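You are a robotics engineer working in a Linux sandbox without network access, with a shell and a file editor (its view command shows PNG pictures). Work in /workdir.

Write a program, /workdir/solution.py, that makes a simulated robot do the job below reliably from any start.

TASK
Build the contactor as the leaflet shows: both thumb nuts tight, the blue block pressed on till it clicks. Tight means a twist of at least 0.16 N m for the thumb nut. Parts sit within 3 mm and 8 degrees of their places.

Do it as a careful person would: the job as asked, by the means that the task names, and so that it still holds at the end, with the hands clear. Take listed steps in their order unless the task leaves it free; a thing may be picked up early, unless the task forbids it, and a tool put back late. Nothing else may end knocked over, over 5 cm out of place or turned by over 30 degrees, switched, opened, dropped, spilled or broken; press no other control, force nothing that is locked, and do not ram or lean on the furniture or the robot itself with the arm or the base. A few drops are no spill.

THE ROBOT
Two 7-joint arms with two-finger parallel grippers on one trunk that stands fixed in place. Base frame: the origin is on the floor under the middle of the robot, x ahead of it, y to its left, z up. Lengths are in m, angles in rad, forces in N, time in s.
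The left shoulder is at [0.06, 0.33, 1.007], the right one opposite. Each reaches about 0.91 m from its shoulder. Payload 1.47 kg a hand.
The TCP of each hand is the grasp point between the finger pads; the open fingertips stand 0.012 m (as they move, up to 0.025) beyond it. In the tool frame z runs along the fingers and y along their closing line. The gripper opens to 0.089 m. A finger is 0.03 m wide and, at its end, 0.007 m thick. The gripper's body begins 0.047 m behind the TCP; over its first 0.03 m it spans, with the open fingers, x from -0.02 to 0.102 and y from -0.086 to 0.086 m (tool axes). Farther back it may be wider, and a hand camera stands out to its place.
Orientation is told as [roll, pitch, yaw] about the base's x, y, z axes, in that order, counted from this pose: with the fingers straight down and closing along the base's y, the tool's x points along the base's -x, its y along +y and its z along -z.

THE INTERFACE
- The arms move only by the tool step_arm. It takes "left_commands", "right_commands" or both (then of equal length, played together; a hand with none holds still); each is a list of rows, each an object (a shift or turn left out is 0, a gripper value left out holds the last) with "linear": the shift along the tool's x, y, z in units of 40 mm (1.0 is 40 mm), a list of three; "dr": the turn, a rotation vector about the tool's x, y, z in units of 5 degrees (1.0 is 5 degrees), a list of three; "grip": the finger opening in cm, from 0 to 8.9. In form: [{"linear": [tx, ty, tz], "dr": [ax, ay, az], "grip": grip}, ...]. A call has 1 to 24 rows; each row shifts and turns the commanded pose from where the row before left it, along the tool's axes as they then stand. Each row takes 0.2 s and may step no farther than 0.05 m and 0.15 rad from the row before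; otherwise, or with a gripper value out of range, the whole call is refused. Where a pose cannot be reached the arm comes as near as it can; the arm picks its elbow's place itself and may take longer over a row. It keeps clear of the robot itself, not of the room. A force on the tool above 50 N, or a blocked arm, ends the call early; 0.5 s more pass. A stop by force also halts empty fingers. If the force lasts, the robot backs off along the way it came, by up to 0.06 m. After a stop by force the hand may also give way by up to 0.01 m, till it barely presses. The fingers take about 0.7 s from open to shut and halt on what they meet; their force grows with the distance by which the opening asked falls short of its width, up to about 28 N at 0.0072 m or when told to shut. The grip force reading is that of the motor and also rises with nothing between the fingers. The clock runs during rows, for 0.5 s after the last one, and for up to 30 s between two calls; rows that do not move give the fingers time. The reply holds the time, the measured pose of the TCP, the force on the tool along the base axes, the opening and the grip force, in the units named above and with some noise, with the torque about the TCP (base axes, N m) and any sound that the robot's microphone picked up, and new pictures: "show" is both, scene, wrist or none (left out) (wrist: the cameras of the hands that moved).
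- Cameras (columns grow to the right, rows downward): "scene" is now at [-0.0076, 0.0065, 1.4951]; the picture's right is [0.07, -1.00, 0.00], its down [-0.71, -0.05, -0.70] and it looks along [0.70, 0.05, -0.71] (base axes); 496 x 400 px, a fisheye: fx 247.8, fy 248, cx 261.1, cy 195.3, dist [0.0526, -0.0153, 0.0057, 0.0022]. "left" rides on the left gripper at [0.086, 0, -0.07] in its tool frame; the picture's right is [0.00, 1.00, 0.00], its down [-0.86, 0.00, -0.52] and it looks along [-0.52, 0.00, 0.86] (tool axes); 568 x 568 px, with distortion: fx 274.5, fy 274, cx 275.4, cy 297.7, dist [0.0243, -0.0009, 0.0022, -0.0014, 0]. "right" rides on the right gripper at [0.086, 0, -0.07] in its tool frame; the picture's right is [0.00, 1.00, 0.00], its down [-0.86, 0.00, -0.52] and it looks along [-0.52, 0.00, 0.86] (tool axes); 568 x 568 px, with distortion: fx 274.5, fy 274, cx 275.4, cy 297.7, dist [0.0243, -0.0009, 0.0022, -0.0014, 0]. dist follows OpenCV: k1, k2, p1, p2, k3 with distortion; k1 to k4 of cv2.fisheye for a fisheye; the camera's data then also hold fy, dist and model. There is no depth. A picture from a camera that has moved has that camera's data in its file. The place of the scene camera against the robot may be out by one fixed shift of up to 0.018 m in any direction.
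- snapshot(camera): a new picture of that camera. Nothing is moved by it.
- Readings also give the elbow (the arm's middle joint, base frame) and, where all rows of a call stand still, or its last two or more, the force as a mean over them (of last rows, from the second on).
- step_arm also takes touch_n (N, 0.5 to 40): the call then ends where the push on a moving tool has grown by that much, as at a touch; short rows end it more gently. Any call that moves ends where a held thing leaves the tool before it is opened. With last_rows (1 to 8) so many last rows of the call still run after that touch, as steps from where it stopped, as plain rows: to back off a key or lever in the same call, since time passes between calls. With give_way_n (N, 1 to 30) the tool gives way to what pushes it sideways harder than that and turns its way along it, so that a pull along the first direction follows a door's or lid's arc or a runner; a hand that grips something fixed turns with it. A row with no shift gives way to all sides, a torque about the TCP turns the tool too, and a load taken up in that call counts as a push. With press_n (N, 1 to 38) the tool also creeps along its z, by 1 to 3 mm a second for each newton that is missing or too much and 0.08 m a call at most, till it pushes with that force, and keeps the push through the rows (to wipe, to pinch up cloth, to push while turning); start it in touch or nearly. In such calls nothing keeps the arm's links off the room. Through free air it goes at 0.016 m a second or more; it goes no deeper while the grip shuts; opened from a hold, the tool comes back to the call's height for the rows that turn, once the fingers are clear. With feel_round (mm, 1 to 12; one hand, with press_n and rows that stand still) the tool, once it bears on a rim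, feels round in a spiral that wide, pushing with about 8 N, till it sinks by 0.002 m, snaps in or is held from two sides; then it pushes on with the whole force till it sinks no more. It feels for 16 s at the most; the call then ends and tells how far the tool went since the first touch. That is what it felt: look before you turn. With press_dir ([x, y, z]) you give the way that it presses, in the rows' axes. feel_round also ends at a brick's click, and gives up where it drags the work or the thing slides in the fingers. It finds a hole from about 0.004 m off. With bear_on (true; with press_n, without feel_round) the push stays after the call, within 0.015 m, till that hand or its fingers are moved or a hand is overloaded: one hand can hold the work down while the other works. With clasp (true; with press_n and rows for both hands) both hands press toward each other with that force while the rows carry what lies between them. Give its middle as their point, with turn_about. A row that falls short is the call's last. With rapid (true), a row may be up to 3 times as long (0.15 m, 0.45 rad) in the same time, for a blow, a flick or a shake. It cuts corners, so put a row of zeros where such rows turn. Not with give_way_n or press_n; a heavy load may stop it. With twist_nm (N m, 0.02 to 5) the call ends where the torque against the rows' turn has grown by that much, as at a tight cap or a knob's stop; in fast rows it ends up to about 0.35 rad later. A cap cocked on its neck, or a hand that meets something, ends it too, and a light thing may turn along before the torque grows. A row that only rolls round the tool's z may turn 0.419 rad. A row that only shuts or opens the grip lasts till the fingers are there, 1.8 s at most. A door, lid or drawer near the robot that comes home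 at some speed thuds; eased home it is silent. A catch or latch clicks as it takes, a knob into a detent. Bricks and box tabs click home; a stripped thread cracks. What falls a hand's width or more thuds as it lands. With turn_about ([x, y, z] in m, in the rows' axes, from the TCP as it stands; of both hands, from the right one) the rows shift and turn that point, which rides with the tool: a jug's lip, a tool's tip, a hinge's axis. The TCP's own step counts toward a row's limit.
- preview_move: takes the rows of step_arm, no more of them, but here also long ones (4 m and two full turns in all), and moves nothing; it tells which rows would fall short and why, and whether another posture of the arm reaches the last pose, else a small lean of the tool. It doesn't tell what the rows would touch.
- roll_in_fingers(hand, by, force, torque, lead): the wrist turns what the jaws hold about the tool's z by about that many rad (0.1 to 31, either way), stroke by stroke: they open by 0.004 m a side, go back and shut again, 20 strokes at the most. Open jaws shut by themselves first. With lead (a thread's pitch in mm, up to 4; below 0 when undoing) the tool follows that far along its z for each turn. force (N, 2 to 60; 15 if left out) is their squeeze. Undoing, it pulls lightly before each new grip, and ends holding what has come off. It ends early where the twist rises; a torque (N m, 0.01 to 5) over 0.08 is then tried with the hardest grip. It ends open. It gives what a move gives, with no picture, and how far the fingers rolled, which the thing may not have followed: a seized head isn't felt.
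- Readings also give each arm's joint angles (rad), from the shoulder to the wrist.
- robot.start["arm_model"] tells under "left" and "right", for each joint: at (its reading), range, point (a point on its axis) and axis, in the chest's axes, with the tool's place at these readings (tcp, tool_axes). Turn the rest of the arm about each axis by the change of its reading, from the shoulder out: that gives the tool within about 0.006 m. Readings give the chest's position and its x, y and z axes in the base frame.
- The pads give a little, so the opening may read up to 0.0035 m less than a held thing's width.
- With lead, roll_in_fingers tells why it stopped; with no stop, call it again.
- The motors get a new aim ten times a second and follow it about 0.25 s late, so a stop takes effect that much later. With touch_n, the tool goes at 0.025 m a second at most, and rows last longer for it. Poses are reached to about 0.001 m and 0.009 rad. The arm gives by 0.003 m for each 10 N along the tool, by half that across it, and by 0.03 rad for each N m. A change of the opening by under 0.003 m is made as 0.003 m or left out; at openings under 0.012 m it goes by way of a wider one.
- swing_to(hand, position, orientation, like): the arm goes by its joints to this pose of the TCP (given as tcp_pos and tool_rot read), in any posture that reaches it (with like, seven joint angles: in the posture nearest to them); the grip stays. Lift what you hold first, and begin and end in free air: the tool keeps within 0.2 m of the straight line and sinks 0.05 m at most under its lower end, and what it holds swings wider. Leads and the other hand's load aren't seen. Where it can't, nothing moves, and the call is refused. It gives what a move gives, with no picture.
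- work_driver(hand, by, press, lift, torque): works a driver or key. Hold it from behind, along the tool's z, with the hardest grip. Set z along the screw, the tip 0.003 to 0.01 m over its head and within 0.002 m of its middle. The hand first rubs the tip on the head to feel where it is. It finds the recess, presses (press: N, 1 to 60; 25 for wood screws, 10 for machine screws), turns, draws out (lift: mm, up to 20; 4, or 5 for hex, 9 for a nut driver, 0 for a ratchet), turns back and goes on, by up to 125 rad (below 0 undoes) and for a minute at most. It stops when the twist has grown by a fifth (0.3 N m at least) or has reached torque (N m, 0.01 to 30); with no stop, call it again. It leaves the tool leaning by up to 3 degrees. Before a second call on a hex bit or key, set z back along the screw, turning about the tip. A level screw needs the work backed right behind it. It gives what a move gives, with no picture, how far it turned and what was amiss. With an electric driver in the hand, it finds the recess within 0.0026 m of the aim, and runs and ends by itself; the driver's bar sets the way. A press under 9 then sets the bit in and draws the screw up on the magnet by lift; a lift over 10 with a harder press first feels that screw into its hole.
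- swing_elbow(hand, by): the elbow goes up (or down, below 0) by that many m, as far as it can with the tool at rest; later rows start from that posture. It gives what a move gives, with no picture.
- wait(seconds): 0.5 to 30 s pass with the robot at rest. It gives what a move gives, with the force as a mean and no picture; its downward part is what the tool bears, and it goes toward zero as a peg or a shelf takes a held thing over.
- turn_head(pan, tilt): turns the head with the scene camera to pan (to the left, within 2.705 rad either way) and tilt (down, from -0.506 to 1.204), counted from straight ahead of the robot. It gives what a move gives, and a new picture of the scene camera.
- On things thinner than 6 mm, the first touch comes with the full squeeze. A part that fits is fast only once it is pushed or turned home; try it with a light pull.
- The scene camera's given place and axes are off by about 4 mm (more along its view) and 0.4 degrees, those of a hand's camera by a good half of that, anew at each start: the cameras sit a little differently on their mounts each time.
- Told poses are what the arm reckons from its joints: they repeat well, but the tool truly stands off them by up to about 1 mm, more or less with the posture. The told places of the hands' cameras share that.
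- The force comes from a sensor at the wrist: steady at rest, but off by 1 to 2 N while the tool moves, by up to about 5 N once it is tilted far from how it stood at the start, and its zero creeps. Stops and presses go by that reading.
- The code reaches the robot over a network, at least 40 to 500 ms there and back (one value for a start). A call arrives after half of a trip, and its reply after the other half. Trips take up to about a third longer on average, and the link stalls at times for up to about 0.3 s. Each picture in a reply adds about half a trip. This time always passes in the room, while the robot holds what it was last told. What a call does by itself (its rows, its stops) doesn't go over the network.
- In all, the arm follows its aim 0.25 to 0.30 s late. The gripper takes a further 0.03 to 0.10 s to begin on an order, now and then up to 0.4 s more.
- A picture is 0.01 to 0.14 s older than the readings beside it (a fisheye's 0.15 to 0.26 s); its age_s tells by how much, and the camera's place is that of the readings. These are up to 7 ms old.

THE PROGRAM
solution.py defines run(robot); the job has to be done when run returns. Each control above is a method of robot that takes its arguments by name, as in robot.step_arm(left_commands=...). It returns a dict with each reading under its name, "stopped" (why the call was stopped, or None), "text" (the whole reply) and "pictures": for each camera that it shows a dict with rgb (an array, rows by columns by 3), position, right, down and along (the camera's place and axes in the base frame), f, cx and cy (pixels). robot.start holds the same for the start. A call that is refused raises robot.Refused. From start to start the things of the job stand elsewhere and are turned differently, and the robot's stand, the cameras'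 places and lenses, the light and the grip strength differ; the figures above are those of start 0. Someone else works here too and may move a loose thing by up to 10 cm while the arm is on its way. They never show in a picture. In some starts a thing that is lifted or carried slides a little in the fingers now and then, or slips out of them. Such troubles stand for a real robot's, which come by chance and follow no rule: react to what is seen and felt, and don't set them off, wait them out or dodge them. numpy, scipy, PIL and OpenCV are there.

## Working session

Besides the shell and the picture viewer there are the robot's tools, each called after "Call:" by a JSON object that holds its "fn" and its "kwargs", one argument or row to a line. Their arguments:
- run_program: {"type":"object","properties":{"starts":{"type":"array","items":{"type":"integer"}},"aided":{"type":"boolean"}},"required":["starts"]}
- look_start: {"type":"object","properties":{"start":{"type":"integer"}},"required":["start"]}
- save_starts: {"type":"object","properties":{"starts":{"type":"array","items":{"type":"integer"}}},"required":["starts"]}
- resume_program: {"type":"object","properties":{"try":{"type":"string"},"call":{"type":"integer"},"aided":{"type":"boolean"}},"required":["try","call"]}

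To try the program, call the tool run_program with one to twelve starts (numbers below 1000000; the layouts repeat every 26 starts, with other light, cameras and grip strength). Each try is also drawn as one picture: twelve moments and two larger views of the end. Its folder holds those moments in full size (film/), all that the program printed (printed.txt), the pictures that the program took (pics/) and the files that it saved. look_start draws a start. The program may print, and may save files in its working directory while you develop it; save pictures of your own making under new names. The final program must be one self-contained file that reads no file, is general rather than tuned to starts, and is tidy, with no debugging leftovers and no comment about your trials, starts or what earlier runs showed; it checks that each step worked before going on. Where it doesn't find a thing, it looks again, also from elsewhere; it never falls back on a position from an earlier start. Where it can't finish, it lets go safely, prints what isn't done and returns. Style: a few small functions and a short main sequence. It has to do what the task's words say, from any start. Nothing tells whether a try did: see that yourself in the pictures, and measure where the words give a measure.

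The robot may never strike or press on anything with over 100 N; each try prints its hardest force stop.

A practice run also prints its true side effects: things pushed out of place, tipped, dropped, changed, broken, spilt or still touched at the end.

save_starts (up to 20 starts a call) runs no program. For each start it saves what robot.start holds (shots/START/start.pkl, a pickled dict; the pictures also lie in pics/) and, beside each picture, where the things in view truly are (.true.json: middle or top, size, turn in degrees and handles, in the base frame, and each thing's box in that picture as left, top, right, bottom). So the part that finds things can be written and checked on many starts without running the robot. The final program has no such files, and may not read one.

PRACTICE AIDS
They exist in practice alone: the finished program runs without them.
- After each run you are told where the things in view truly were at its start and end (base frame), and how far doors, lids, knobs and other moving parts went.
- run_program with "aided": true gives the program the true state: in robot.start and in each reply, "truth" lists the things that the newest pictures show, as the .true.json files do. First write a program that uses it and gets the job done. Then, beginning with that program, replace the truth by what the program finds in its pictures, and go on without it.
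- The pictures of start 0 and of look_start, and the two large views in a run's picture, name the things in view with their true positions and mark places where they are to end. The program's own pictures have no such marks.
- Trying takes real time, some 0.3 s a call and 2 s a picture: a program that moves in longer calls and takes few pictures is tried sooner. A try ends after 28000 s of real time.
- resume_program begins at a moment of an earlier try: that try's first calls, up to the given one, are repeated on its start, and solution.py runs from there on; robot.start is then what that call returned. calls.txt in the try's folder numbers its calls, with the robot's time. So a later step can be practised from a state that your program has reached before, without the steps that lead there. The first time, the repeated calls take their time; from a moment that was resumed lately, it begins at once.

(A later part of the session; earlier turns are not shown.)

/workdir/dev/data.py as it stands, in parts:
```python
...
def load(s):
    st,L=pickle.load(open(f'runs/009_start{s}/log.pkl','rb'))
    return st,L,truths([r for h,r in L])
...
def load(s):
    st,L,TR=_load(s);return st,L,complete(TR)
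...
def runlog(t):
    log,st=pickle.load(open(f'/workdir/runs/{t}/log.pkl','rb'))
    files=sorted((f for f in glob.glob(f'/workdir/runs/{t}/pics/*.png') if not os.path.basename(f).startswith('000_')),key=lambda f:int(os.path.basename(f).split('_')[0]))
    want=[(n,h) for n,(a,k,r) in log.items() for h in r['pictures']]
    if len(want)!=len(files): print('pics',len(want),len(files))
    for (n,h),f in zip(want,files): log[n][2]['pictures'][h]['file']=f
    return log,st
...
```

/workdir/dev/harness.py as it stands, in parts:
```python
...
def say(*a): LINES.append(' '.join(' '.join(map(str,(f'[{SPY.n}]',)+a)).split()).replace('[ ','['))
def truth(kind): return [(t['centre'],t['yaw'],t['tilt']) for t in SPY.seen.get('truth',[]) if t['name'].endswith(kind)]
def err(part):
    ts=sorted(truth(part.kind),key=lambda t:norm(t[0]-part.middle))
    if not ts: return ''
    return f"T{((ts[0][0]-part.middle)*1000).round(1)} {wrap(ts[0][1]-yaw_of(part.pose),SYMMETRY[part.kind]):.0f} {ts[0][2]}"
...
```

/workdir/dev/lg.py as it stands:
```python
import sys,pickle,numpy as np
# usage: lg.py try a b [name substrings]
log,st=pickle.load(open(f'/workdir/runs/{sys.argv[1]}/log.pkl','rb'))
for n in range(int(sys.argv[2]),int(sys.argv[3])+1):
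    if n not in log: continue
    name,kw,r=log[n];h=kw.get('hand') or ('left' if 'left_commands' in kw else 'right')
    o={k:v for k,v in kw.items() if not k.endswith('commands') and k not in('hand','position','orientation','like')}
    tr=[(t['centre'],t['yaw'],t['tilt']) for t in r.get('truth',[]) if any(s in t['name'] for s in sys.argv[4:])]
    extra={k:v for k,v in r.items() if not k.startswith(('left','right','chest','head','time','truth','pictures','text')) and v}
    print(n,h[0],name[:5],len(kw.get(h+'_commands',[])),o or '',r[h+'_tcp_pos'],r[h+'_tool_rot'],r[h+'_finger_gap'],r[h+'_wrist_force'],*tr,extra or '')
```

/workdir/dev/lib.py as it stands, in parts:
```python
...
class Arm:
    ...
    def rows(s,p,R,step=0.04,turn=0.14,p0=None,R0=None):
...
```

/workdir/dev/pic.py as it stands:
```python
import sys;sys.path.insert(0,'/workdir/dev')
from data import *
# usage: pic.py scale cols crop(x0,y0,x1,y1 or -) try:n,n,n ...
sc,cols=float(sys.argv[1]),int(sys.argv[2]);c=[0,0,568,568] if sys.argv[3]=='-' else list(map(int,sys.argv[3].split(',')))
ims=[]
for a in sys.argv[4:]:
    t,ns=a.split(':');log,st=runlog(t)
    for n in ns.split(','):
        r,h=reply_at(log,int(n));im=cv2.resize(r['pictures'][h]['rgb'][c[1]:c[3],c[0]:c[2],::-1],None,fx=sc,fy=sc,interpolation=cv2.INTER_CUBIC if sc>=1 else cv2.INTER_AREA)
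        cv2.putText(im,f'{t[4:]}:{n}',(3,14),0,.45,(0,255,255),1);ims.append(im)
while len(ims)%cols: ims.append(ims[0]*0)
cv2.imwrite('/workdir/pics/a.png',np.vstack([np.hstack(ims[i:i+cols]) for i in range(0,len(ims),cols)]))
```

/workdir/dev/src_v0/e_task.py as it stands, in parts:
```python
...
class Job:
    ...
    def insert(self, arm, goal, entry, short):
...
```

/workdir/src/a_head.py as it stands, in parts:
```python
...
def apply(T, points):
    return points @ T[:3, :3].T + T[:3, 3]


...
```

Call:
{"fn": "run_program", "kwargs": {
  "starts": [3,27,100,101,102,103,104,105],
  "aided": true
}}

```text
start 3: the program ran to its end; ended at 621 s after 330 calls; force stops 0; side effects: none; picture: runs/016_start3/film.png
truly, at the start (base frame, m): contactor base middle [0.761, 0.0, 0.804], turned -92.0 degrees; buffer pad middle [0.584, 0.196, 0.752], turned -90.0 degrees; magnet core middle [0.659, 0.196, 0.766], turned -90.0 degrees; contactor coil middle [0.599, 0.326, 0.76], turned -90.0 degrees; return spring middle [0.684, 0.351, 0.77], turned -90.0 degrees; return spring middle [0.684, 0.301, 0.77], turned -90.0 degrees; armature carrier middle [0.744, 0.231, 0.774], turned -90.0 degrees; contactor housing middle [0.829, 0.292, 0.788], turned -90.0 degrees; copper terminal middle [0.574, -0.16, 0.754], turned 90.0 degrees; copper terminal middle [0.658, -0.16, 0.754], turned -90.0 degrees; contact bridge middle [0.73, -0.16, 0.752], turned -90.0 degrees; copper terminal middle [0.574, -0.21, 0.754], turned 90.0 degrees; copper terminal middle [0.658, -0.21, 0.754], turned -90.0 degrees; contact bridge middle [0.73, -0.21, 0.752], turned -90.0 degrees; copper terminal middle [0.574, -0.26, 0.754], turned 90.0 degrees; copper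 terminal middle [0.658, -0.26, 0.754], turned -90.0 degrees
truly, at the end (base frame, m): contactor base middle [0.62, -0.036, 0.804], turned -85.0 degrees; magnet core middle [0.62, -0.036, 0.772], turned -85.0 degrees; contactor coil middle [0.621, -0.035, 0.777], turned -85.0 degrees; return spring middle [0.62, 0.169, 0.77], turned -69.0 degrees; return spring middle [0.647, 0.182, 0.754], turned -105.0 degrees; armature carrier middle [0.737, 0.164, 0.774], turned -85.0 degrees; contactor housing middle [0.816, 0.231, 0.788], turned -85.0 degrees; copper terminal middle [0.573, -0.161, 0.754], turned 90.0 degrees; copper terminal middle [0.658, -0.161, 0.754], turned -90.0 degrees; contact bridge middle [0.73, -0.161, 0.752], turned -90.0 degrees; copper terminal middle [0.574, -0.211, 0.754], turned 90.0 degrees; copper terminal middle [0.658, -0.211, 0.754], turned -90.0 degrees; contact bridge middle [0.73, -0.211, 0.752], turned -90.0 degrees; copper terminal middle [0.574, -0.261, 0.754], turned 90.0 degrees; copper terminal middle [0.658, -0.261, 0.754], turned -90.0 degrees; contact bridge middle [0.73, -0.261, 0.752], turned -90.0 degrees
[255] TROUBLE spring it is no longer where it was
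[271] TROUBLE spring the contactor is no longer where it was
[297] TROUBLE spring the contactor is no longer where it was
[323] TROUBLE spring the contactor is no longer where it was
[330] CRASH Traceback (most recent call last): File "solution.py", line 904, in run devmain(SPY) ~~~~~~~^^^^^ File "solution.py", line 929, in devmain

start 27: the program ran to its end; ended at 541 s after 345 calls; force stops 0; side effects: none; picture: runs/016_start27/film.png
truly, at the start (base frame, m): contactor base middle [0.731, 0.033, 0.804], turned -54.0 degrees; buffer pad middle [0.578, 0.271, 0.752], turned -101.0 degrees; magnet core middle [0.652, 0.256, 0.766], turned -101.0 degrees; contactor coil middle [0.618, 0.395, 0.76], turned -101.0 degrees; armature carrier middle [0.742, 0.274, 0.774], turned -101.0 degrees; contactor housing middle [0.837, 0.316, 0.788], turned -101.0 degrees; copper terminal middle [0.576, -0.248, 0.754], turned 103.0 degrees; copper terminal middle [0.659, -0.229, 0.754], turned -77.0 degrees; contact bridge middle [0.729, -0.213, 0.752], turned -77.0 degrees; copper terminal middle [0.587, -0.297, 0.754], turned 103.0 degrees; copper terminal middle [0.67, -0.278, 0.754], turned -77.0 degrees; contact bridge middle [0.74, -0.262, 0.752], turned -77.0 degrees; copper terminal middle [0.598, -0.345, 0.754], turned 103.0 degrees; copper terminal middle [0.681, -0.327, 0.754], turned -77.0 degrees; contact bridge middle [0.751, -0.311, 0.752], turned -77.0 degrees; arc cover middle [0.846, -0.3, 0.769], turned -77.0 degrees
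truly, at the end (base frame, m): contactor base middle [0.616, 0.006, 0.804], turned -91.0 degrees; buffer pad middle [0.616, 0.005, 0.75], turned -90.0 degrees; magnet core middle [0.66, 0.159, 0.754], turned -87.0 degrees; contactor coil middle [0.618, 0.395, 0.76], turned -101.0 degrees; armature carrier middle [0.742, 0.274, 0.774], turned -101.0 degrees; contactor housing middle [0.837, 0.316, 0.788], turned -101.0 degrees; copper terminal middle [0.576, -0.248, 0.754], turned 103.0 degrees; copper terminal middle [0.659, -0.229, 0.754], turned -77.0 degrees; contact bridge middle [0.729, -0.213, 0.752], turned -77.0 degrees; copper terminal middle [0.587, -0.297, 0.754], turned 103.0 degrees; copper terminal middle [0.67, -0.278, 0.754], turned -77.0 degrees; contact bridge middle [0.74, -0.262, 0.752], turned -77.0 degrees; copper terminal middle [0.598, -0.345, 0.754], turned 103.0 degrees; copper terminal middle [0.681, -0.327, 0.754], turned -77.0 degrees; contact bridge middle [0.751, -0.311, 0.752], turned -77.0 degrees; arc cover middle [0.846, -0.3, 0.769], turned -77.0 degrees
[205] TROUBLE core it does not go down onto its seat
[323] TROUBLE core it does not go down onto its seat
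[326] TROUBLE2 it slipped out of the fingers
[345] TROUBLE core it was not found
[345] CRASH Traceback (most recent call last): File "solution.py", line 904, in run devmain(SPY) ~~~~~~~^^^^^ File "solution.py", line 929, in devmain

start 100: the program ran to its end; ended at 539 s after 243 calls; force stops 0; side effects: none; picture: runs/016_start100/film.png
truly, at the start (base frame, m): contactor base middle [0.714, -0.028, 0.804], turned -89.0 degrees; buffer pad middle [0.601, 0.21, 0.752], turned -85.0 degrees; magnet core middle [0.676, 0.217, 0.766], turned -85.0 degrees; contactor coil middle [0.604, 0.341, 0.76], turned -85.0 degrees; return spring middle [0.686, 0.374, 0.77], turned -85.0 degrees; return spring middle [0.691, 0.324, 0.77], turned -85.0 degrees; armature carrier middle [0.757, 0.26, 0.774], turned -85.0 degrees; contactor housing middle [0.836, 0.328, 0.788], turned -85.0 degrees; copper terminal middle [0.59, -0.199, 0.754], turned 85.0 degrees; copper terminal middle [0.674, -0.207, 0.754], turned -95.0 degrees; contact bridge middle [0.746, -0.214, 0.752], turned -95.0 degrees; copper terminal middle [0.585, -0.249, 0.754], turned 85.0 degrees; copper terminal middle [0.67, -0.257, 0.754], turned -95.0 degrees; contact bridge middle [0.741, -0.263, 0.752], turned -95.0 degrees; copper terminal middle [0.581, -0.298, 0.754], turned 85.0 degrees; copper terminal middle [0.665, -0.306, 0.754], turned -95.0 degrees
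truly, at the end (base frame, m): contactor base middle [0.623, -0.074, 0.804], turned -76.0 degrees; magnet core middle [0.624, -0.074, 0.772], turned -77.0 degrees; contactor coil middle [0.623, -0.074, 0.777], turned -76.0 degrees; return spring middle [0.612, 0.143, 0.754], turned 0.0 degrees; return spring middle [0.606, 0.184, 0.77], turned -66.0 degrees; armature carrier middle [0.733, 0.147, 0.774], turned -76.0 degrees; contactor housing middle [0.802, 0.225, 0.788], turned -76.0 degrees; copper terminal middle [0.59, -0.2, 0.754], turned 85.0 degrees; copper terminal middle [0.674, -0.208, 0.754], turned -95.0 degrees; contact bridge middle [0.745, -0.214, 0.752], turned -95.0 degrees; copper terminal middle [0.585, -0.25, 0.754], turned 85.0 degrees; copper terminal middle [0.669, -0.258, 0.754], turned -95.0 degrees; contact bridge middle [0.741, -0.264, 0.752], turned -95.0 degrees; copper terminal middle [0.581, -0.3, 0.754], turned 85.0 degrees; copper terminal middle [0.665, -0.307, 0.754], turned -95.0 degrees; contact bridge middle [0.736, -0.314, 0.752], turned -95.0 degrees
[187] TROUBLE spring the contactor is no longer where it was
[198] TROUBLE spring it is no longer where it was
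[215] TROUBLE spring it slipped out of the fingers
[235] TROUBLE spring the contactor is no longer where it was
[243] CRASH Traceback (most recent call last): File "solution.py", line 904, in run devmain(SPY) ~~~~~~~^^^^^ File "solution.py", line 929, in devmain

start 101: the program ran to its end; ended at 512 s after 215 calls; force stops 0; side effects: none; picture: runs/016_start101/film.png
truly, at the start (base frame, m): contactor base middle [0.786, 0.0, 0.804], turned -81.0 degrees; buffer pad middle [0.582, 0.183, 0.752], turned -92.0 degrees; magnet core middle [0.657, 0.18, 0.766], turned -92.0 degrees; contactor coil middle [0.601, 0.312, 0.76], turned -92.0 degrees; return spring middle [0.687, 0.334, 0.77], turned -92.0 degrees; armature carrier middle [0.743, 0.212, 0.774], turned -92.0 degrees; contactor housing middle [0.83, 0.269, 0.788], turned -92.0 degrees; copper terminal middle [0.592, -0.153, 0.754], turned 82.0 degrees; copper terminal middle [0.676, -0.164, 0.754], turned -98.0 degrees; contact bridge middle [0.747, -0.174, 0.752], turned -98.0 degrees; copper terminal middle [0.585, -0.202, 0.754], turned 82.0 degrees; copper terminal middle [0.669, -0.214, 0.754], turned -98.0 degrees; contact bridge middle [0.74, -0.224, 0.752], turned -98.0 degrees; copper terminal middle [0.579, -0.252, 0.754], turned 82.0 degrees; copper terminal middle [0.662, -0.263, 0.754], turned -98.0 degrees; contact bridge middle [0.733, -0.273, 0.752], turned -98.0 degrees
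truly, at the end (base frame, m): contactor base middle [0.623, -0.03, 0.804], turned -89.0 degrees; magnet core middle [0.622, -0.031, 0.772], turned -89.0 degrees; contactor coil middle [0.623, -0.031, 0.777], turned -89.0 degrees; return spring middle [0.67, 0.278, 0.77], turned -89.0 degrees; return spring middle [0.62, 0.155, 0.77], turned -25.0 degrees; armature carrier middle [0.732, 0.16, 0.774], turned -89.0 degrees; contactor housing middle [0.815, 0.222, 0.788], turned -89.0 degrees; copper terminal middle [0.592, -0.154, 0.754], turned 82.0 degrees; copper terminal middle [0.675, -0.165, 0.754], turned -98.0 degrees; contact bridge middle [0.747, -0.175, 0.752], turned -98.0 degrees; copper terminal middle [0.585, -0.204, 0.754], turned 82.0 degrees; copper terminal middle [0.669, -0.215, 0.754], turned -98.0 degrees; contact bridge middle [0.74, -0.224, 0.752], turned -98.0 degrees; copper terminal middle [0.578, -0.254, 0.754], turned 82.0 degrees; copper terminal middle [0.662, -0.265, 0.754], turned -98.0 degrees; contact bridge middle [0.733, -0.274, 0.752], turned -98.0 degrees
[150] TROUBLE spring the contactor is no longer where it was
[161] TROUBLE spring it is no longer where it was
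[181] TROUBLE spring the contactor is no longer where it was
[207] TROUBLE spring the contactor is no longer where it was
[215] CRASH Traceback (most recent call last): File "solution.py", line 904, in run devmain(SPY) ~~~~~~~^^^^^ File "solution.py", line 929, in devmain

start 102: the program ran to its end; ended at 454 s after 211 calls; force stops 0; side effects: none; picture: runs/016_start102/film.png
truly, at the start (base frame, m): contactor base middle [0.76, -0.01, 0.804], turned -71.0 degrees; buffer pad middle [0.594, 0.195, 0.752], turned -88.0 degrees; magnet core middle [0.669, 0.198, 0.766], turned -88.0 degrees; contactor coil middle [0.604, 0.326, 0.76], turned -88.0 degrees; return spring middle [0.69, 0.304, 0.77], turned -88.0 degrees; armature carrier middle [0.753, 0.237, 0.774], turned -88.0 degrees; contactor housing middle [0.835, 0.3, 0.788], turned -88.0 degrees; copper terminal middle [0.594, -0.176, 0.754], turned 81.0 degrees; copper terminal middle [0.678, -0.19, 0.754], turned -99.0 degrees; contact bridge middle [0.749, -0.202, 0.752], turned -99.0 degrees; copper terminal middle [0.586, -0.226, 0.754], turned 81.0 degrees; copper terminal middle [0.67, -0.239, 0.754], turned -99.0 degrees; contact bridge middle [0.74, -0.251, 0.752], turned -99.0 degrees; copper terminal middle [0.578, -0.275, 0.754], turned 81.0 degrees; copper terminal middle [0.662, -0.289, 0.754], turned -99.0 degrees; contact bridge middle [0.732, -0.3, 0.752], turned -99.0 degrees
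truly, at the end (base frame, m): contactor base middle [0.616, -0.051, 0.804], turned -82.0 degrees; magnet core middle [0.616, -0.052, 0.772], turned -82.0 degrees; contactor coil middle [0.616, -0.051, 0.777], turned -81.0 degrees; return spring middle [0.649, 0.178, 0.754], turned -77.0 degrees; return spring middle [0.601, 0.169, 0.754], turned -90.0 degrees; armature carrier middle [0.736, 0.156, 0.774], turned -82.0 degrees; contactor housing middle [0.812, 0.228, 0.788], turned -82.0 degrees; copper terminal middle [0.594, -0.178, 0.754], turned 81.0 degrees; copper terminal middle [0.677, -0.191, 0.754], turned -99.0 degrees; contact bridge middle [0.748, -0.203, 0.752], turned -99.0 degrees; copper terminal middle [0.586, -0.227, 0.754], turned 81.0 degrees; copper terminal middle [0.669, -0.241, 0.754], turned -99.0 degrees; contact bridge middle [0.74, -0.252, 0.752], turned -99.0 degrees; copper terminal middle [0.578, -0.277, 0.754], turned 81.0 degrees; copper terminal middle [0.661, -0.29, 0.754], turned -99.0 degrees; contact bridge middle [0.732, -0.301, 0.752], turned -99.0 degrees
[154] TROUBLE spring the contactor is no longer where it was
[165] TROUBLE spring it is no longer where it was
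[185] TROUBLE spring the contactor is no longer where it was
[209] TROUBLE spring it is no longer where it was
[211] CRASH Traceback (most recent call last): File "solution.py", line 904, in run devmain(SPY) ~~~~~~~^^^^^ File "solution.py", line 929, in devmain

start 103: the program ran to its end; ended at 557 s after 293 calls; force stops 0; side effects: none; picture: runs/016_start103/film.png
truly, at the start (base frame, m): contactor base middle [0.79, -0.001, 0.804], turned -102.0 degrees; buffer pad middle [0.578, 0.193, 0.752], turned -88.0 degrees; magnet core middle [0.653, 0.195, 0.766], turned -88.0 degrees; contactor coil middle [0.589, 0.323, 0.76], turned -88.0 degrees; return spring middle [0.674, 0.301, 0.77], turned -88.0 degrees; armature carrier middle [0.737, 0.232, 0.774], turned -88.0 degrees; contactor housing middle [0.82, 0.295, 0.788], turned -88.0 degrees; copper terminal middle [0.592, -0.157, 0.754], turned 87.0 degrees; copper terminal middle [0.676, -0.162, 0.754], turned -93.0 degrees; contact bridge middle [0.748, -0.166, 0.752], turned -93.0 degrees; copper terminal middle [0.589, -0.207, 0.754], turned 87.0 degrees; copper terminal middle [0.673, -0.212, 0.754], turned -93.0 degrees; contact bridge middle [0.745, -0.216, 0.752], turned -93.0 degrees; copper terminal middle [0.586, -0.257, 0.754], turned 87.0 degrees; copper terminal middle [0.671, -0.262, 0.754], turned -93.0 degrees; contact bridge middle [0.742, -0.266, 0.752], turned -93.0 degrees
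truly, at the end (base frame, m): contactor base middle [0.623, -0.033, 0.804], turned -84.0 degrees; magnet core middle [0.623, -0.033, 0.772], turned -84.0 degrees; contactor coil middle [0.623, -0.033, 0.777], turned -84.0 degrees; return spring middle [0.62, 0.168, 0.77], turned -68.0 degrees; return spring middle [0.617, 0.028, 0.776], turned -36.0 degrees; armature carrier middle [0.73, 0.168, 0.774], turned -84.0 degrees; contactor housing middle [0.808, 0.237, 0.788], turned -84.0 degrees; copper terminal middle [0.592, -0.159, 0.754], turned 87.0 degrees; copper terminal middle [0.676, -0.163, 0.754], turned -93.0 degrees; contact bridge middle [0.748, -0.167, 0.752], turned -93.0 degrees; copper terminal middle [0.589, -0.209, 0.754], turned 87.0 degrees; copper terminal middle [0.673, -0.213, 0.754], turned -93.0 degrees; contact bridge middle [0.745, -0.217, 0.752], turned -93.0 degrees; copper terminal middle [0.586, -0.259, 0.754], turned 87.0 degrees; copper terminal middle [0.671, -0.263, 0.754], turned -93.0 degrees; contact bridge middle [0.742, -0.267, 0.752], turned -93.0 degrees
[215] TROUBLE spring it does not sit in its place
[231] TROUBLE spring the contactor is no longer where it was
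[257] TROUBLE spring the contactor is no longer where it was
[285] TROUBLE spring the contactor is no longer where it was
[293] CRASH Traceback (most recent call last): File "solution.py", line 904, in run devmain(SPY) ~~~~~~~^^^^^ File "solution.py", line 929, in devmain

start 104: the program ran to its end; ended at 526 s after 252 calls; force stops 1, the hardest at 58 N; side effects: none; picture: runs/016_start104/film.png
truly, at the start (base frame, m): contactor base middle [0.739, 0.01, 0.804], turned -92.0 degrees; buffer pad middle [0.599, 0.22, 0.752], turned -81.0 degrees; magnet core middle [0.673, 0.232, 0.766], turned -81.0 degrees; contactor coil middle [0.593, 0.35, 0.76], turned -81.0 degrees; return spring middle [0.673, 0.389, 0.77], turned -81.0 degrees; return spring middle [0.681, 0.34, 0.77], turned -81.0 degrees; armature carrier middle [0.751, 0.281, 0.774], turned -81.0 degrees; contactor housing middle [0.825, 0.354, 0.788], turned -81.0 degrees; copper terminal middle [0.59, -0.225, 0.754], turned 97.0 degrees; copper terminal middle [0.674, -0.215, 0.754], turned -83.0 degrees; contact bridge middle [0.745, -0.207, 0.752], turned -83.0 degrees; copper terminal middle [0.596, -0.275, 0.754], turned 97.0 degrees; copper terminal middle [0.68, -0.265, 0.754], turned -83.0 degrees; contact bridge middle [0.751, -0.256, 0.752], turned -83.0 degrees; copper terminal middle [0.602, -0.325, 0.754], turned 97.0 degrees; copper terminal middle [0.686, -0.314, 0.754], turned -83.0 degrees
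truly, at the end (base frame, m): contactor base middle [0.632, -0.094, 0.804], turned -71.0 degrees; buffer pad middle [0.632, -0.093, 0.75], turned -71.0 degrees; magnet core middle [0.632, -0.094, 0.772], turned -71.0 degrees; contactor coil middle [0.633, -0.094, 0.777], turned -73.0 degrees; return spring middle [0.61, 0.208, 0.77], turned -65.0 degrees; return spring middle [0.688, 0.011, 0.746], turned -72.0 degrees; armature carrier middle [0.736, 0.139, 0.774], turned -72.0 degrees; contactor housing middle [0.797, 0.222, 0.788], turned -72.0 degrees; copper terminal middle [0.59, -0.228, 0.754], turned 97.0 degrees; copper terminal middle [0.674, -0.217, 0.754], turned -83.0 degrees; contact bridge middle [0.745, -0.208, 0.752], turned -83.0 degrees; copper terminal middle [0.596, -0.277, 0.754], turned 97.0 degrees; copper terminal middle [0.68, -0.267, 0.754], turned -83.0 degrees; contact bridge middle [0.751, -0.258, 0.752], turned -83.0 degrees; copper terminal middle [0.602, -0.327, 0.754], turned 97.0 degrees; copper terminal middle [0.686, -0.316, 0.754], turned -83.0 degrees
[206] TROUBLE spring it does not sit in its place
[211] TROUBLE spring it is no longer where it was
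[232] TROUBLE spring the contactor is no longer where it was
[249] TROUBLE spring the arm met something
[252] CRASH Traceback (most recent call last): File "solution.py", line 904, in run devmain(SPY) ~~~~~~~^^^^^ File "solution.py", line 929, in devmain

start 105: the program ran to its end; ended at 597 s after 322 calls; force stops 0; side effects: none; picture: runs/016_start105/film.png
truly, at the start (base frame, m): contactor base middle [0.731, 0.033, 0.804], turned -54.0 degrees; buffer pad middle [0.578, 0.271, 0.752], turned -101.0 degrees; magnet core middle [0.652, 0.256, 0.766], turned -101.0 degrees; contactor coil middle [0.618, 0.395, 0.76], turned -101.0 degrees; return spring middle [0.707, 0.403, 0.77], turned -101.0 degrees; return spring middle [0.697, 0.354, 0.77], turned -101.0 degrees; armature carrier middle [0.742, 0.274, 0.774], turned -101.0 degrees; contactor housing middle [0.837, 0.316, 0.788], turned -101.0 degrees; copper terminal middle [0.576, -0.248, 0.754], turned 103.0 degrees; copper terminal middle [0.659, -0.229, 0.754], turned -77.0 degrees; contact bridge middle [0.729, -0.213, 0.752], turned -77.0 degrees; copper terminal middle [0.587, -0.297, 0.754], turned 103.0 degrees; copper terminal middle [0.67, -0.278, 0.754], turned -77.0 degrees; contact bridge middle [0.74, -0.262, 0.752], turned -77.0 degrees; copper terminal middle [0.598, -0.345, 0.754], turned 103.0 degrees; copper terminal middle [0.681, -0.327, 0.754], turned -77.0 degrees
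truly, at the end (base frame, m): contactor base middle [0.617, -0.097, 0.804], turned -84.0 degrees; magnet core middle [0.617, -0.098, 0.772], turned -85.0 degrees; contactor coil middle [0.618, -0.097, 0.777], turned -84.0 degrees; return spring middle [0.669, 0.15, 0.754], turned -91.0 degrees; return spring middle [0.655, 0.231, 0.77], turned -70.0 degrees; armature carrier middle [0.713, 0.102, 0.774], turned -84.0 degrees; contactor housing middle [0.792, 0.17, 0.788], turned -84.0 degrees; copper terminal middle [0.576, -0.248, 0.754], turned 103.0 degrees; copper terminal middle [0.659, -0.229, 0.754], turned -77.0 degrees; contact bridge middle [0.729, -0.213, 0.752], turned -77.0 degrees; copper terminal middle [0.587, -0.297, 0.754], turned 103.0 degrees; copper terminal middle [0.67, -0.278, 0.754], turned -77.0 degrees; contact bridge middle [0.74, -0.262, 0.752], turned -77.0 degrees; copper terminal middle [0.598, -0.345, 0.754], turned 103.0 degrees; copper terminal middle [0.681, -0.327, 0.754], turned -77.0 degrees; contact bridge middle [0.751, -0.311, 0.752], turned -77.0 degrees
[256] TROUBLE spring it is no longer where it was
[268] TROUBLE spring it slipped out of the fingers
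[288] TROUBLE spring the contactor is no longer where it was
[314] TROUBLE spring the contactor is no longer where it was
[322] CRASH Traceback (most recent call last): File "solution.py", line 904, in run devmain(SPY) ~~~~~~~^^^^^ File "solution.py", line 929, in devmain
```

```bash
cd /workdir && grep -n "" runs/016_start102/say.txt | awk -F: '$1>0' | sed -n '/===== spring/,$p' | cut -d: -f2- | cut -c1-210 | head -14; python3 dev/lg.py 016_start102 138 150 base spring | cut -c1-260; grep -h -E "TROUBLE|STOPPED|HEARD" runs/016_start{3,27,100,101,102,103,104,105}/say.txt | grep -v spring | cut -c1-100
```

```text
[140] ===== spring t 308.2
[140] hold (90, 0, 0, 30, 13) tilt 0
[143] locate spring [692. 304.7 748. 0. 0. -90. ] by [-2. -0.7 0. 0. ] [0.53] [0.41 0.53 0.41 0.34 0.53 0.38] T[-2. -0.7 0. ] -0 0
[145] locate spring [690.9 304.4 746.1 0. 0. -89.9] by [0.3 -1.1 -1.9 0.1] [0.53, 0.53] [0.56 0.35 0.32 0.42 0.56 0.43] T[-0.9 -0.4 1.9] -0 0
[147] gripped 0.0133 [-0.02 -0.11 -0.17]
[152] slid [-0.3 0.6 0.2 0.7 0.9 0. ] 0.42 0.51 0.0124 T[3.1 0.2 0.8] -0 16
[152] locate base [614.1 3.5 740.5 0. 0. -91.1] by [5.5 -0.6 0. -1.1] [0.17] [0.11 0.08 0.17 0.12 0.11 0.08] T[1.9 -54.5 -0. ] 9 0
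[154] slid [-0.2 -0.1 -0.2 -0.2 0.4 0. ] 0.51 0.54 0.0121 T[2.6 -0.7 0.6] -0 16
[154] locate base [618.8 9.9 740.5 0. 0. -89.9] by [-0.9 4.2 0. 0.2] [0.12, 0.14] [0.08 0.08 0.12 0.13 0.06 0.05] T[-2.8 -60.9 -0. ] 8 0
[154] TROUBLE spring the contactor is no longer where it was
[154] ===== trouble t 333.6
[162] hold (90, 0, 0, 30, 13) tilt 0
[165] locate spring [685.6 352.2 748. 0. 0. -89.2] by [0. 0. 0. 0.] [0.0] [0.03 0. 0. 0. 0. 0. ] T[-25.6 -85.2 0. ] 0 0
[165] TROUBLE spring it is no longer where it was
138 l step_ 1 {'show': 'wrist'} [0.554, 0.0094, 0.9147] [-0.003, 0.0, -3.138] 0.0533 [-0.1, 0.1, 0.0] ([0.614, 0.009, 0.804], -90.0, 0) 
139 l step_ 2  [0.5537, 0.0091, 0.9642] [-0.003, 0.0, -3.14] 0.0533 [-0.1, 0.0, -0.3] ([0.614, 0.009, 0.804], -90.0, 0) 
140 l swing 0  [0.5191, 0.3611, 1.0099] [0.004, 0.265, -3.14] 0.0533 [-0.4, -0.2, -0.4] ([0.614, 0.009, 0.804], -90.0, 0) 
141 l step_ 2  [0.52, 0.3604, 1.01] [0.002, 0.266, 3.142] 0.0251 [-0.5, -0.3, -0.4] ([0.614, 0.009, 0.804], -90.0, 0) 
142 l step_ 4  [0.6326, 0.3026, 0.9154] [-0.005, -0.002, -3.142] 0.0251 [-0.1, -0.1, -0.2] ([0.614, 0.009, 0.804], -90.0, 0) 
143 l step_ 1 {'show': 'wrist'} [0.6326, 0.302, 0.9145] [-0.005, -0.002, -3.142] 0.0251 [-0.3, 0.0, 0.1] ([0.614, 0.009, 0.804], -90.0, 0) ([0.688, 0.354, 0.77], -88.0, 0) ([0.69, 0.304, 0.77], -88.0, 0) 
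144 l step_ 3  [0.6925, 0.3042, 0.8267] [-0.005, -0.004, -3.142] 0.0251 [-0.4, 0.1, -0.3] ([0.614, 0.009, 0.804], -90.0, 0) ([0.688, 0.354, 0.77], -88.0, 0) ([0.69, 0.304, 0.77], -88.0, 0) 
145 l step_ 1 {'show': 'wrist'} [0.6924, 0.3042, 0.827] [-0.005, -0.002, -3.142] 0.0251 [-0.2, -0.1, -0.2] ([0.614, 0.009, 0.804], -90.0, 0) ([0.688, 0.354, 0.77], -88.0, 0) ([0.69, 0.304, 0.77], -88.0, 0) 
146 l step_ 7 {'touch_n': 4} [0.6907, 0.3044, 0.8003] [-0.005, -0.002, -3.142] 0.0251 [-0.1, -0.1, 0.1] ([0.614, 0.009, 0.804], -90.0, 0) ([0.688, 0.354, 0.77], -88.0, 0) ([0.69, 0.304, 0.77], -88.0, 0) 
147 l step_ 2  [0.6908, 0.3045, 0.8004] [0.003, -0.002, -3.142] 0.0133 [-0.1, 0.2, 0.2] ([0.614, 0.009, 0.804], -90.0, 0) ([0.688, 0.354, 0.77], -88.0, 0) ([0.69, 0.304, 0.77], -88.0, 1) 
148 l step_ 1 {'show': 'wrist'} [0.6908, 0.3045, 0.8004] [0.003, -0.002, -3.142] 0.0133 [-0.1, -0.1, 0.3] ([0.614, 0.009, 0.804], -90.0, 0) ([0.688, 0.354, 0.77], -88.0, 0) ([0.69, 0.304, 0.77], -88.0, 1) 
149 l step_ 3  [0.6907, 0.3047, 0.8126] [0.003, -0.003, -3.142] 0.0133 [-0.3, -0.1, -0.2] ([0.614, 0.009, 0.804], -90.0, 0) ([0.688, 0.354, 0.77], -88.0, 0) ([0.689, 0.304, 0.782], -88.0, 1) 
150 l step_ 24  [0.6206, 0.0886, 0.9442] [0.003, -0.003, -3.142] 0.0124 [-0.3, 0.1, -0.2] ([0.616, -0.051, 0.804], -82.0, 0) ([0.66, 0.267, 0.77], -82.0, 0) ([0.624, 0.088, 0.913], -69.0, 16) 
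[189] TROUBLE core it does not go down onto its seat
[93] STOPPED stopped in row 9 (left hand): the held thing left the tool; the commanded pose is now t
[93] TROUBLE core it slipped out of the fingers
[205] TROUBLE core it does not go down onto its seat
[323] TROUBLE core it does not go down onto its seat
[326] STOPPED stopped in row 5 (left hand): the held thing left the tool; the commanded pose is now 
[326] HEARD thud
[326] TROUBLE2 it slipped out of the fingers
[345] TROUBLE core it was not found
[215] STOPPED stopped in row 17 (left hand): the held thing left the tool; the commanded pose is now
[123] TROUBLE coil it is no longer where it was
[249] STOPPED stopped in row 3 (left hand): the force on the tool passed its limit at 58 N (the read
[190] TROUBLE core it does not go down onto its seat
[268] STOPPED stopped in row 24 (left hand): the held thing left the tool; the commanded pose is now
```

```bash
cd /workdir && python3 - <<'E'
import sys;sys.path.insert(0,'dev')
from data import *
log,st=runlog('012_start31');print([n for n in range(184,245) if log[n][2]['pictures']])
log,st=runlog('014_start31');print([n for n in log if log[n][2]['pictures']])
E
python3 dev/pic.py 1 2 - 012_start31:187 014_start31:566; for s in 3 27 105; do echo == $s; sed -n '/===== pad/,/TROUBLE core it does/p' runs/016_start$s/say.txt | grep -E "peck (0|1|2|29) |slid|seated|locate (pad|core)" | cut -c1-170 | head -22; done
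```

```text
[187, 189, 192, 196, 199, 204, 207, 209, 214, 216, 219, 222, 229, 231, 236, 239, 241, 244]
pics 14 15
[566, 569, 571, 574, 578, 581, 583, 585, 587, 589, 591, 594, 596, 598]
pics 14 15
== 3
[61] locate pad [583.3 196.6 748.5 0. 0. -90.2] by [-0.3 -0.1 0. -0.1] [1.0] [1.03] T[0.7 -0.6 -0. ] 0 0
[63] locate pad [583.3 196.5 748.8 0. 0. -90. ] by [0. 0.1 0.3 0.2] [1.0, 0.87] [0.96] T[0.7 -0.5 -0.3] 0 0
[69] slid [0.2 -0.4 0.2 0.1 0.8 -0.3] 0.73 0.79 0.018 T[0. 0.4 -0.2] -0 0
[72] slid [0.1 0.2 0.2 0.2 0.7 -0.3] 0.72 0.94 0.018 T[0.5 0.7 -0.1] -1 0
[74] peck 0 [1. -0.27 2.67]
[77] peck 1 [-0.3 -0.07 -1.63]
[83] locate pad [614.8 8.1 745.9 0. 0. -89.9] by [-0.2 0.3 -0.6 0.5] [0.95, 0.92] [0.97] T[0.2 0.9 0.6] -0 0
[83] seated True [-0.2 0.3 -0.6 0. 0. 0.5]
[88] locate core [658.5 196.2 748.9 0. 0. -90.4] by [-0.1 0.1 0. -0.3] [0.78] [0.81 0.76 0.75 0.8 0.76 0.78] T[0.5 -0.2 -0.8] 0 0
[90] locate core [658.4 196.2 748.9 0. 0. -90.1] by [0. -0.1 0.1 0.3] [0.78, 0.79] [0.81 0.75 0.62 0.59 0.77 0.72] T[0.6 -0.2 -0.8] 0 0
[96] slid [-0.1 0. 0.1 0. 0. 0.4] 0.63 0.64 0.018 T[1.4 0.4 -0.8] 0 0
[99] slid [0.5 -0.3 -1. -1.4 -0.2 0.3] 0.19 0.51 0.018 T[0.8 -0.5 -5.5] 0 0
[101] peck 0 [0.6 0.85 12.07]
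[104] peck 1 [0.4 0.95 12.07]
[107] peck 2 [-0.1 0.05 11.77]
[188] peck 29 [3.1 1.45 12.37]
== 27
[61] locate pad [577.5 272. 747.9 0. 0. -101.2] by [0.2 -0.3 0. 0.2] [1.0] [1.03] T[0.5 -1. 0.6] 0 0
[63] locate pad [577.5 272. 748.3 0. 0. -101.2] by [0. 0. 0.4 0. ] [1.0, 0.91] [0.98] T[0.5 -1. 0.2] 0 0
[70] slid [0.2 -0.1 -0.2 -0.4 0.4 -0.1] 0.83 0.8 0.0179 T[-0.1 -0.3 0.9] -0 1
[73] slid [0.1 0.2 0.2 -0.1 0.5 -0.1] 0.89 0.94 0.0179 T[0.1 -0.2 0.2] -0 1
[75] peck 0 [0.4 0.03 -1.14]
[81] locate pad [615.1 8.3 747.9 0. 0. -89.6] by [0.7 0.6 1.5 0.3] [1.0, 0.98] [1.02] T[-1.1 -0.3 -1.4] -0 0
[81] seated True [0.7 0.6 1.5 0. 0. 0.3]
[86] locate core [651.7 257.1 748.3 0. 0. -101.8] by [0.1 0.2 0. -0.5] [0.81] [0.84 0.68 0.65 0.8 0.8 0.81] T[0.3 -1.1 -0.2] 1 0
[88] locate core [651.3 257.3 748.9 0. 0. -101.1] by [-0.1 -0.4 0.5 0.7] [0.76, 0.75] [0.79 0.66 0.6 0.56 0.76 0.67] T[0.7 -1.3 -0.8] 0 0
[104] locate core [638.4 166.5 748. 0. 0. -94.7] by [0.6 0.8 0. -0.2] [0.55] [0.58 0.57 0.47 0.5 0.49 0.55] T[0.6 -1.5 -2.9] -0 8
[106] locate core [638.8 168.4 745.8 0. 0. -94.5] by [-1.9 0.2 -2.2 0.1] [0.6, 0.6] [0.57 0.6 0.52 0.55 0.36 0.58] T[0.2 -3.4 -0.7] -0 8
[112] slid [0.4 0.1 -0.2 0.4 -0.1 -0.3] 0.46 0.48 0.0179 T[0.2 -3.1 -1.5] -1 8
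[115] slid [-0.7 0.3 -0.9 0.7 0.2 0.3] 0.59 0.6 0.0179 T[0.1 -3. -0.9] -1 8
[117] peck 0 [0.22 -0.1 5.17]
[120] peck 1 [0.42 -0.7 5.27]
[123] peck 2 [-0.08 -0.7 5.17]
[204] peck 29 [2.92 1.5 5.17]
== 105
[61] locate pad [577.7 271.3 748.2 0. 0. -101.2] by [0. -0.1 0. 0. ] [1.0] [1.03] T[0.3 -0.3 0.3] 0 0
[63] locate pad [577.7 271.3 749. 0. 0. -101.2] by [0.1 0. 0.8 0. ] [1.0, 0.96] [1.01] T[0.3 -0.3 -0.5] 0 0
[70] slid [0.5 0.3 -0.5 1.2 -0.5 0. ] 0.83 0.86 0.018 T[0.4 -0.5 -0.5] 0 0
[73] slid [0.3 0.4 0.1 -0.3 -0.4 0. ] 0.76 0.94 0.018 T[0.2 -0.5 -0.8] 0 0
[75] peck 0 [0.45 -0.48 2.63]
[78] peck 1 [0.05 0.22 -1.47]
[84] locate pad [614.7 10.7 747.7 0. 0. -89.7] by [-1.6 0.3 0.8 0.1] [1.0, 0.98] [0.81 0.99] T[0.3 -0.7 -1.2] -0 0
[84] seated True [-1.6 0.3 0.8 0. 0. 0.1]
[89] locate core [651.6 256.5 748.9 0. 0. -101.8] by [-0.2 0.2 0. -0.6] [0.89] [0.92] T[0.4 -0.5 -0.8] 1 0
[91] locate core [651.4 256.6 749.7 0. 0. -101.3] by [0. -0.2 0.8 0.5] [0.9, 0.75] [0.85 0.68 0.59 0.58 0.82 0.7 ] T[0.6 -0.6 -1.6] 0 0
[97] slid [0.5 -0.4 -0.5 0. -0.4 -0.2] 0.63 0.73 0.018 T[0.3 -0.6 -1.9] -1 0
[100] slid [-0.6 -0.1 0.6 0.3 0. 0.4] 0.68 0.72 0.018 T[0.3 -0.5 -1.3] -1 0
[102] peck 0 [0.73 -0.98 8.07]
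[105] peck 1 [-0.37 -0.28 8.47]
[108] peck 2 [0.13 -1.18 8.27]
[189] peck 29 [2.53 1.42 8.47]
```

View /workdir/pics/a.png

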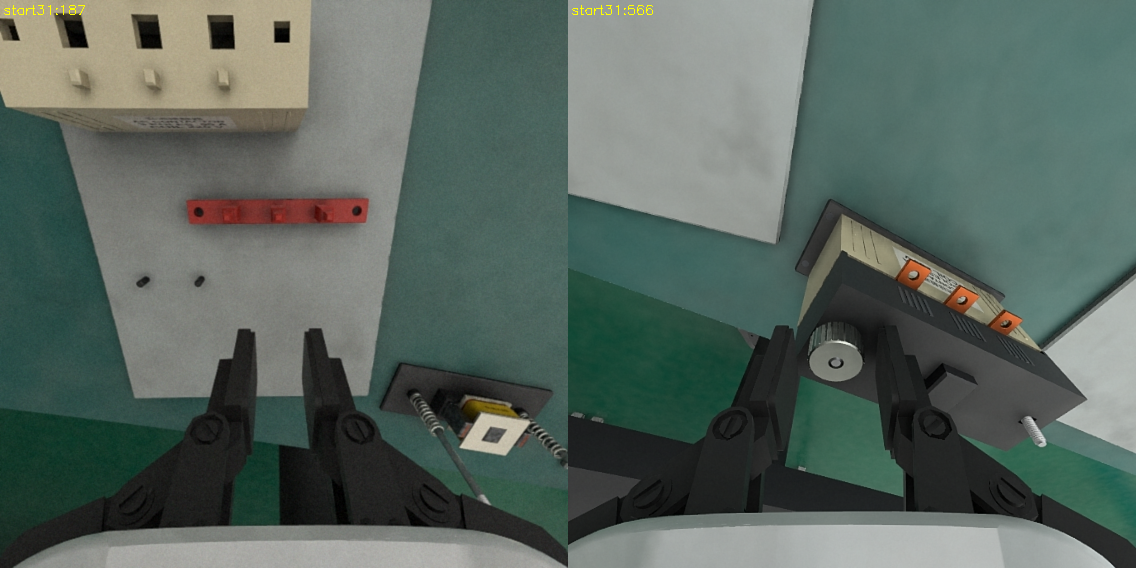

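```bash
cd /workdir
cat > dev/slides.py <<'E'
import sys,pickle,numpy as np
from scipy.spatial.transform import Rotation as R
np.set_printoptions(precision=1,suppress=True)
# in-hand motion of the held thing, from the truth
for t in sys.argv[1:]:
    log,st=pickle.load(open(f'/workdir/runs/{t}/log.pkl','rb'));cur=None;cnt=0;out=[]
    for n,(name,kw,r) in log.items():
        h=kw.get('hand') or ('left' if 'left_commands' in kw else 'right');rows=kw.get(h+'_commands',[{}])
        p=np.array(r[h+'_tcp_pos']);Q=R.from_euler('xyz',r[h+'_tool_rot'])
        if 'grip' in rows[0] or name!='step_arm':
            cur=None
            if rows[0].get('grip')==0 and r.get('truth'):
                o=min(r['truth'],key=lambda o:np.linalg.norm(o['centre']-p+[0,0,.03]));cur=[o['name'],Q.inv().apply(o['centre']-p)*1000,o['tilt'],r['time_s'],r['time_s']];cnt+=1
            continue
        if not cur: continue
        os=[o for o in r.get('truth',[]) if o['name']==cur[0]]
        if not os: continue
        o=min(os,key=lambda o:np.linalg.norm(o['centre']-p));rel=Q.inv().apply(o['centre']-p)*1000
        lost='left the' in str(r['stopped']) or r[h+'_finger_gap']<.003
        if lost: out.append(f"[{n}] {cur[0][-6:]} LOST t{cur[4]-cur[3]:.0f}-{r['time_s']-cur[3]:.0f} tcp{(p*1000)} -> {o['centre']} yaw {o['yaw']} tilt {o['tilt']}");cur=None;continue
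        d=np.linalg.norm(rel-cur[1])
        if 2<d<40 or (d<40 and abs(o['tilt']-cur[2])>2): out.append(f"[{n}] {cur[0][-6:]} t{cur[4]-cur[3]:.0f}-{r['time_s']-cur[3]:.0f} d{rel-cur[1]} tilt {o['tilt']} z{p[2]}");cur[1:3]=rel,o['tilt']
        cur[4]=r['time_s']
    print(t,cnt,'grips');print('\n'.join('   '+o for o in out)) if out else 0
E
python3 dev/slides.py 016_start{3,27,100,101,102,103,104,105} 010_start3 011_start{3,27} 012_start{31,32,44} 2>&1 | grep -v spring; grep -A8 "===== coil" runs/016_start103/say.txt | cut -c1-190
```

```text
016_start3 8 grips
   [97] t core t8-14 d[ 0.4  0.4 -4.6] tilt 0 z0.8292
016_start27 5 grips
   [93] t core LOST t2-5 tcp[635.7 152.5 827.7] -> [0.639, 0.165, 0.763] yaw -95.0 tilt 8
   [326] t core LOST t122-124 tcp[640.  188.7 927.8] -> [0.66, 0.159, 0.754] yaw -87.0 tilt 88
016_start100 7 grips
016_start101 7 grips
   [49] r base t3-8 d[-1.8  0.4 -9.1] tilt 1 z0.8659
016_start102 6 grips
016_start103 8 grips
016_start104 6 grips
016_start105 8 grips
010_start3 7 grips
   [44] r base LOST t2-5 tcp[584.  -55.4 875.9] -> [0.633, 0.005, 0.804] yaw -90.0 tilt 0
011_start3 5 grips
   [45] r base t2-5 d[-27.6   1.  -12.7] tilt 23 z0.881
   [46] r base t5-6 d[1.8 0.1 1.1] tilt 23 z0.8807
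   [135] r coil LOST t2-4 tcp[598.5 326.4 907.1] -> [0.6, 0.311, 0.76] yaw -88.0 tilt 0
011_start27 3 grips
   [69] er pad LOST t13-14 tcp[587.7   7.8 795. ] -> [0.562, 0.01, 0.76] yaw 83.0 tilt 139
012_start31 21 grips
   [221] ousing t3-7 d[-13.3  -0.7   2.2] tilt 18 z0.8615
   [276] rminal t11-13 d[-0.6  0.5 -0. ] tilt 4 z0.8535
012_start32 2 grips
012_start44 2 grips
   [73] er pad t1-3 d[ -0.1  -1.3 -10.4] tilt 0 z0.7927
[127] ===== coil t 244.7
[127] hold (180, 0, 0, 2, 46) tilt 0
[130] locate coil [589.4 322.7 748.5 0. 0. -88.4] by [-0.1 0.1 0. 0. ] [1.0] [1.03] T[-0.4 0.3 -0.4] 0 0
[132] locate coil [589.3 322.7 748.6 0. 0. -88.4] by [0. 0. 0.1 0. ] [1.0, 0.97] [1.02] T[-0.3 0.3 -0.5] 0 0
[134] gripped 0.0455 [91.59 -0.11 0.11]
[139] slid [-0.2 -0.1 0.2 -0.1 -0.1 0. ] 0.97 0.97 0.0455 T[-0.5 0.5 -1.1] -0 0
[139] locate base [616.3 9.8 740.5 0. 0. -90.6] by [-0.8 -0.4 0. 0. ] [0.71] [0.64 0.71 0.61 0.45 0.59 0.61] T[-0.3 0.2 0. ] -0 0
[141] slid [-0.5 0.6 0.1 0.3 0. 0.2] 0.78 0.96 0.0455 T[0.1 0.8 -0.3] -0 0
[141] locate base [616.7 9.9 741. 0. 0. -90.6] by [-0.1 0.4 0.5 0. ] [0.5, 0.71] [0.63 0.3 0.48 0.37 0.22 0.6 ] T[-0.7 0.1 -0.5] -0 0
```

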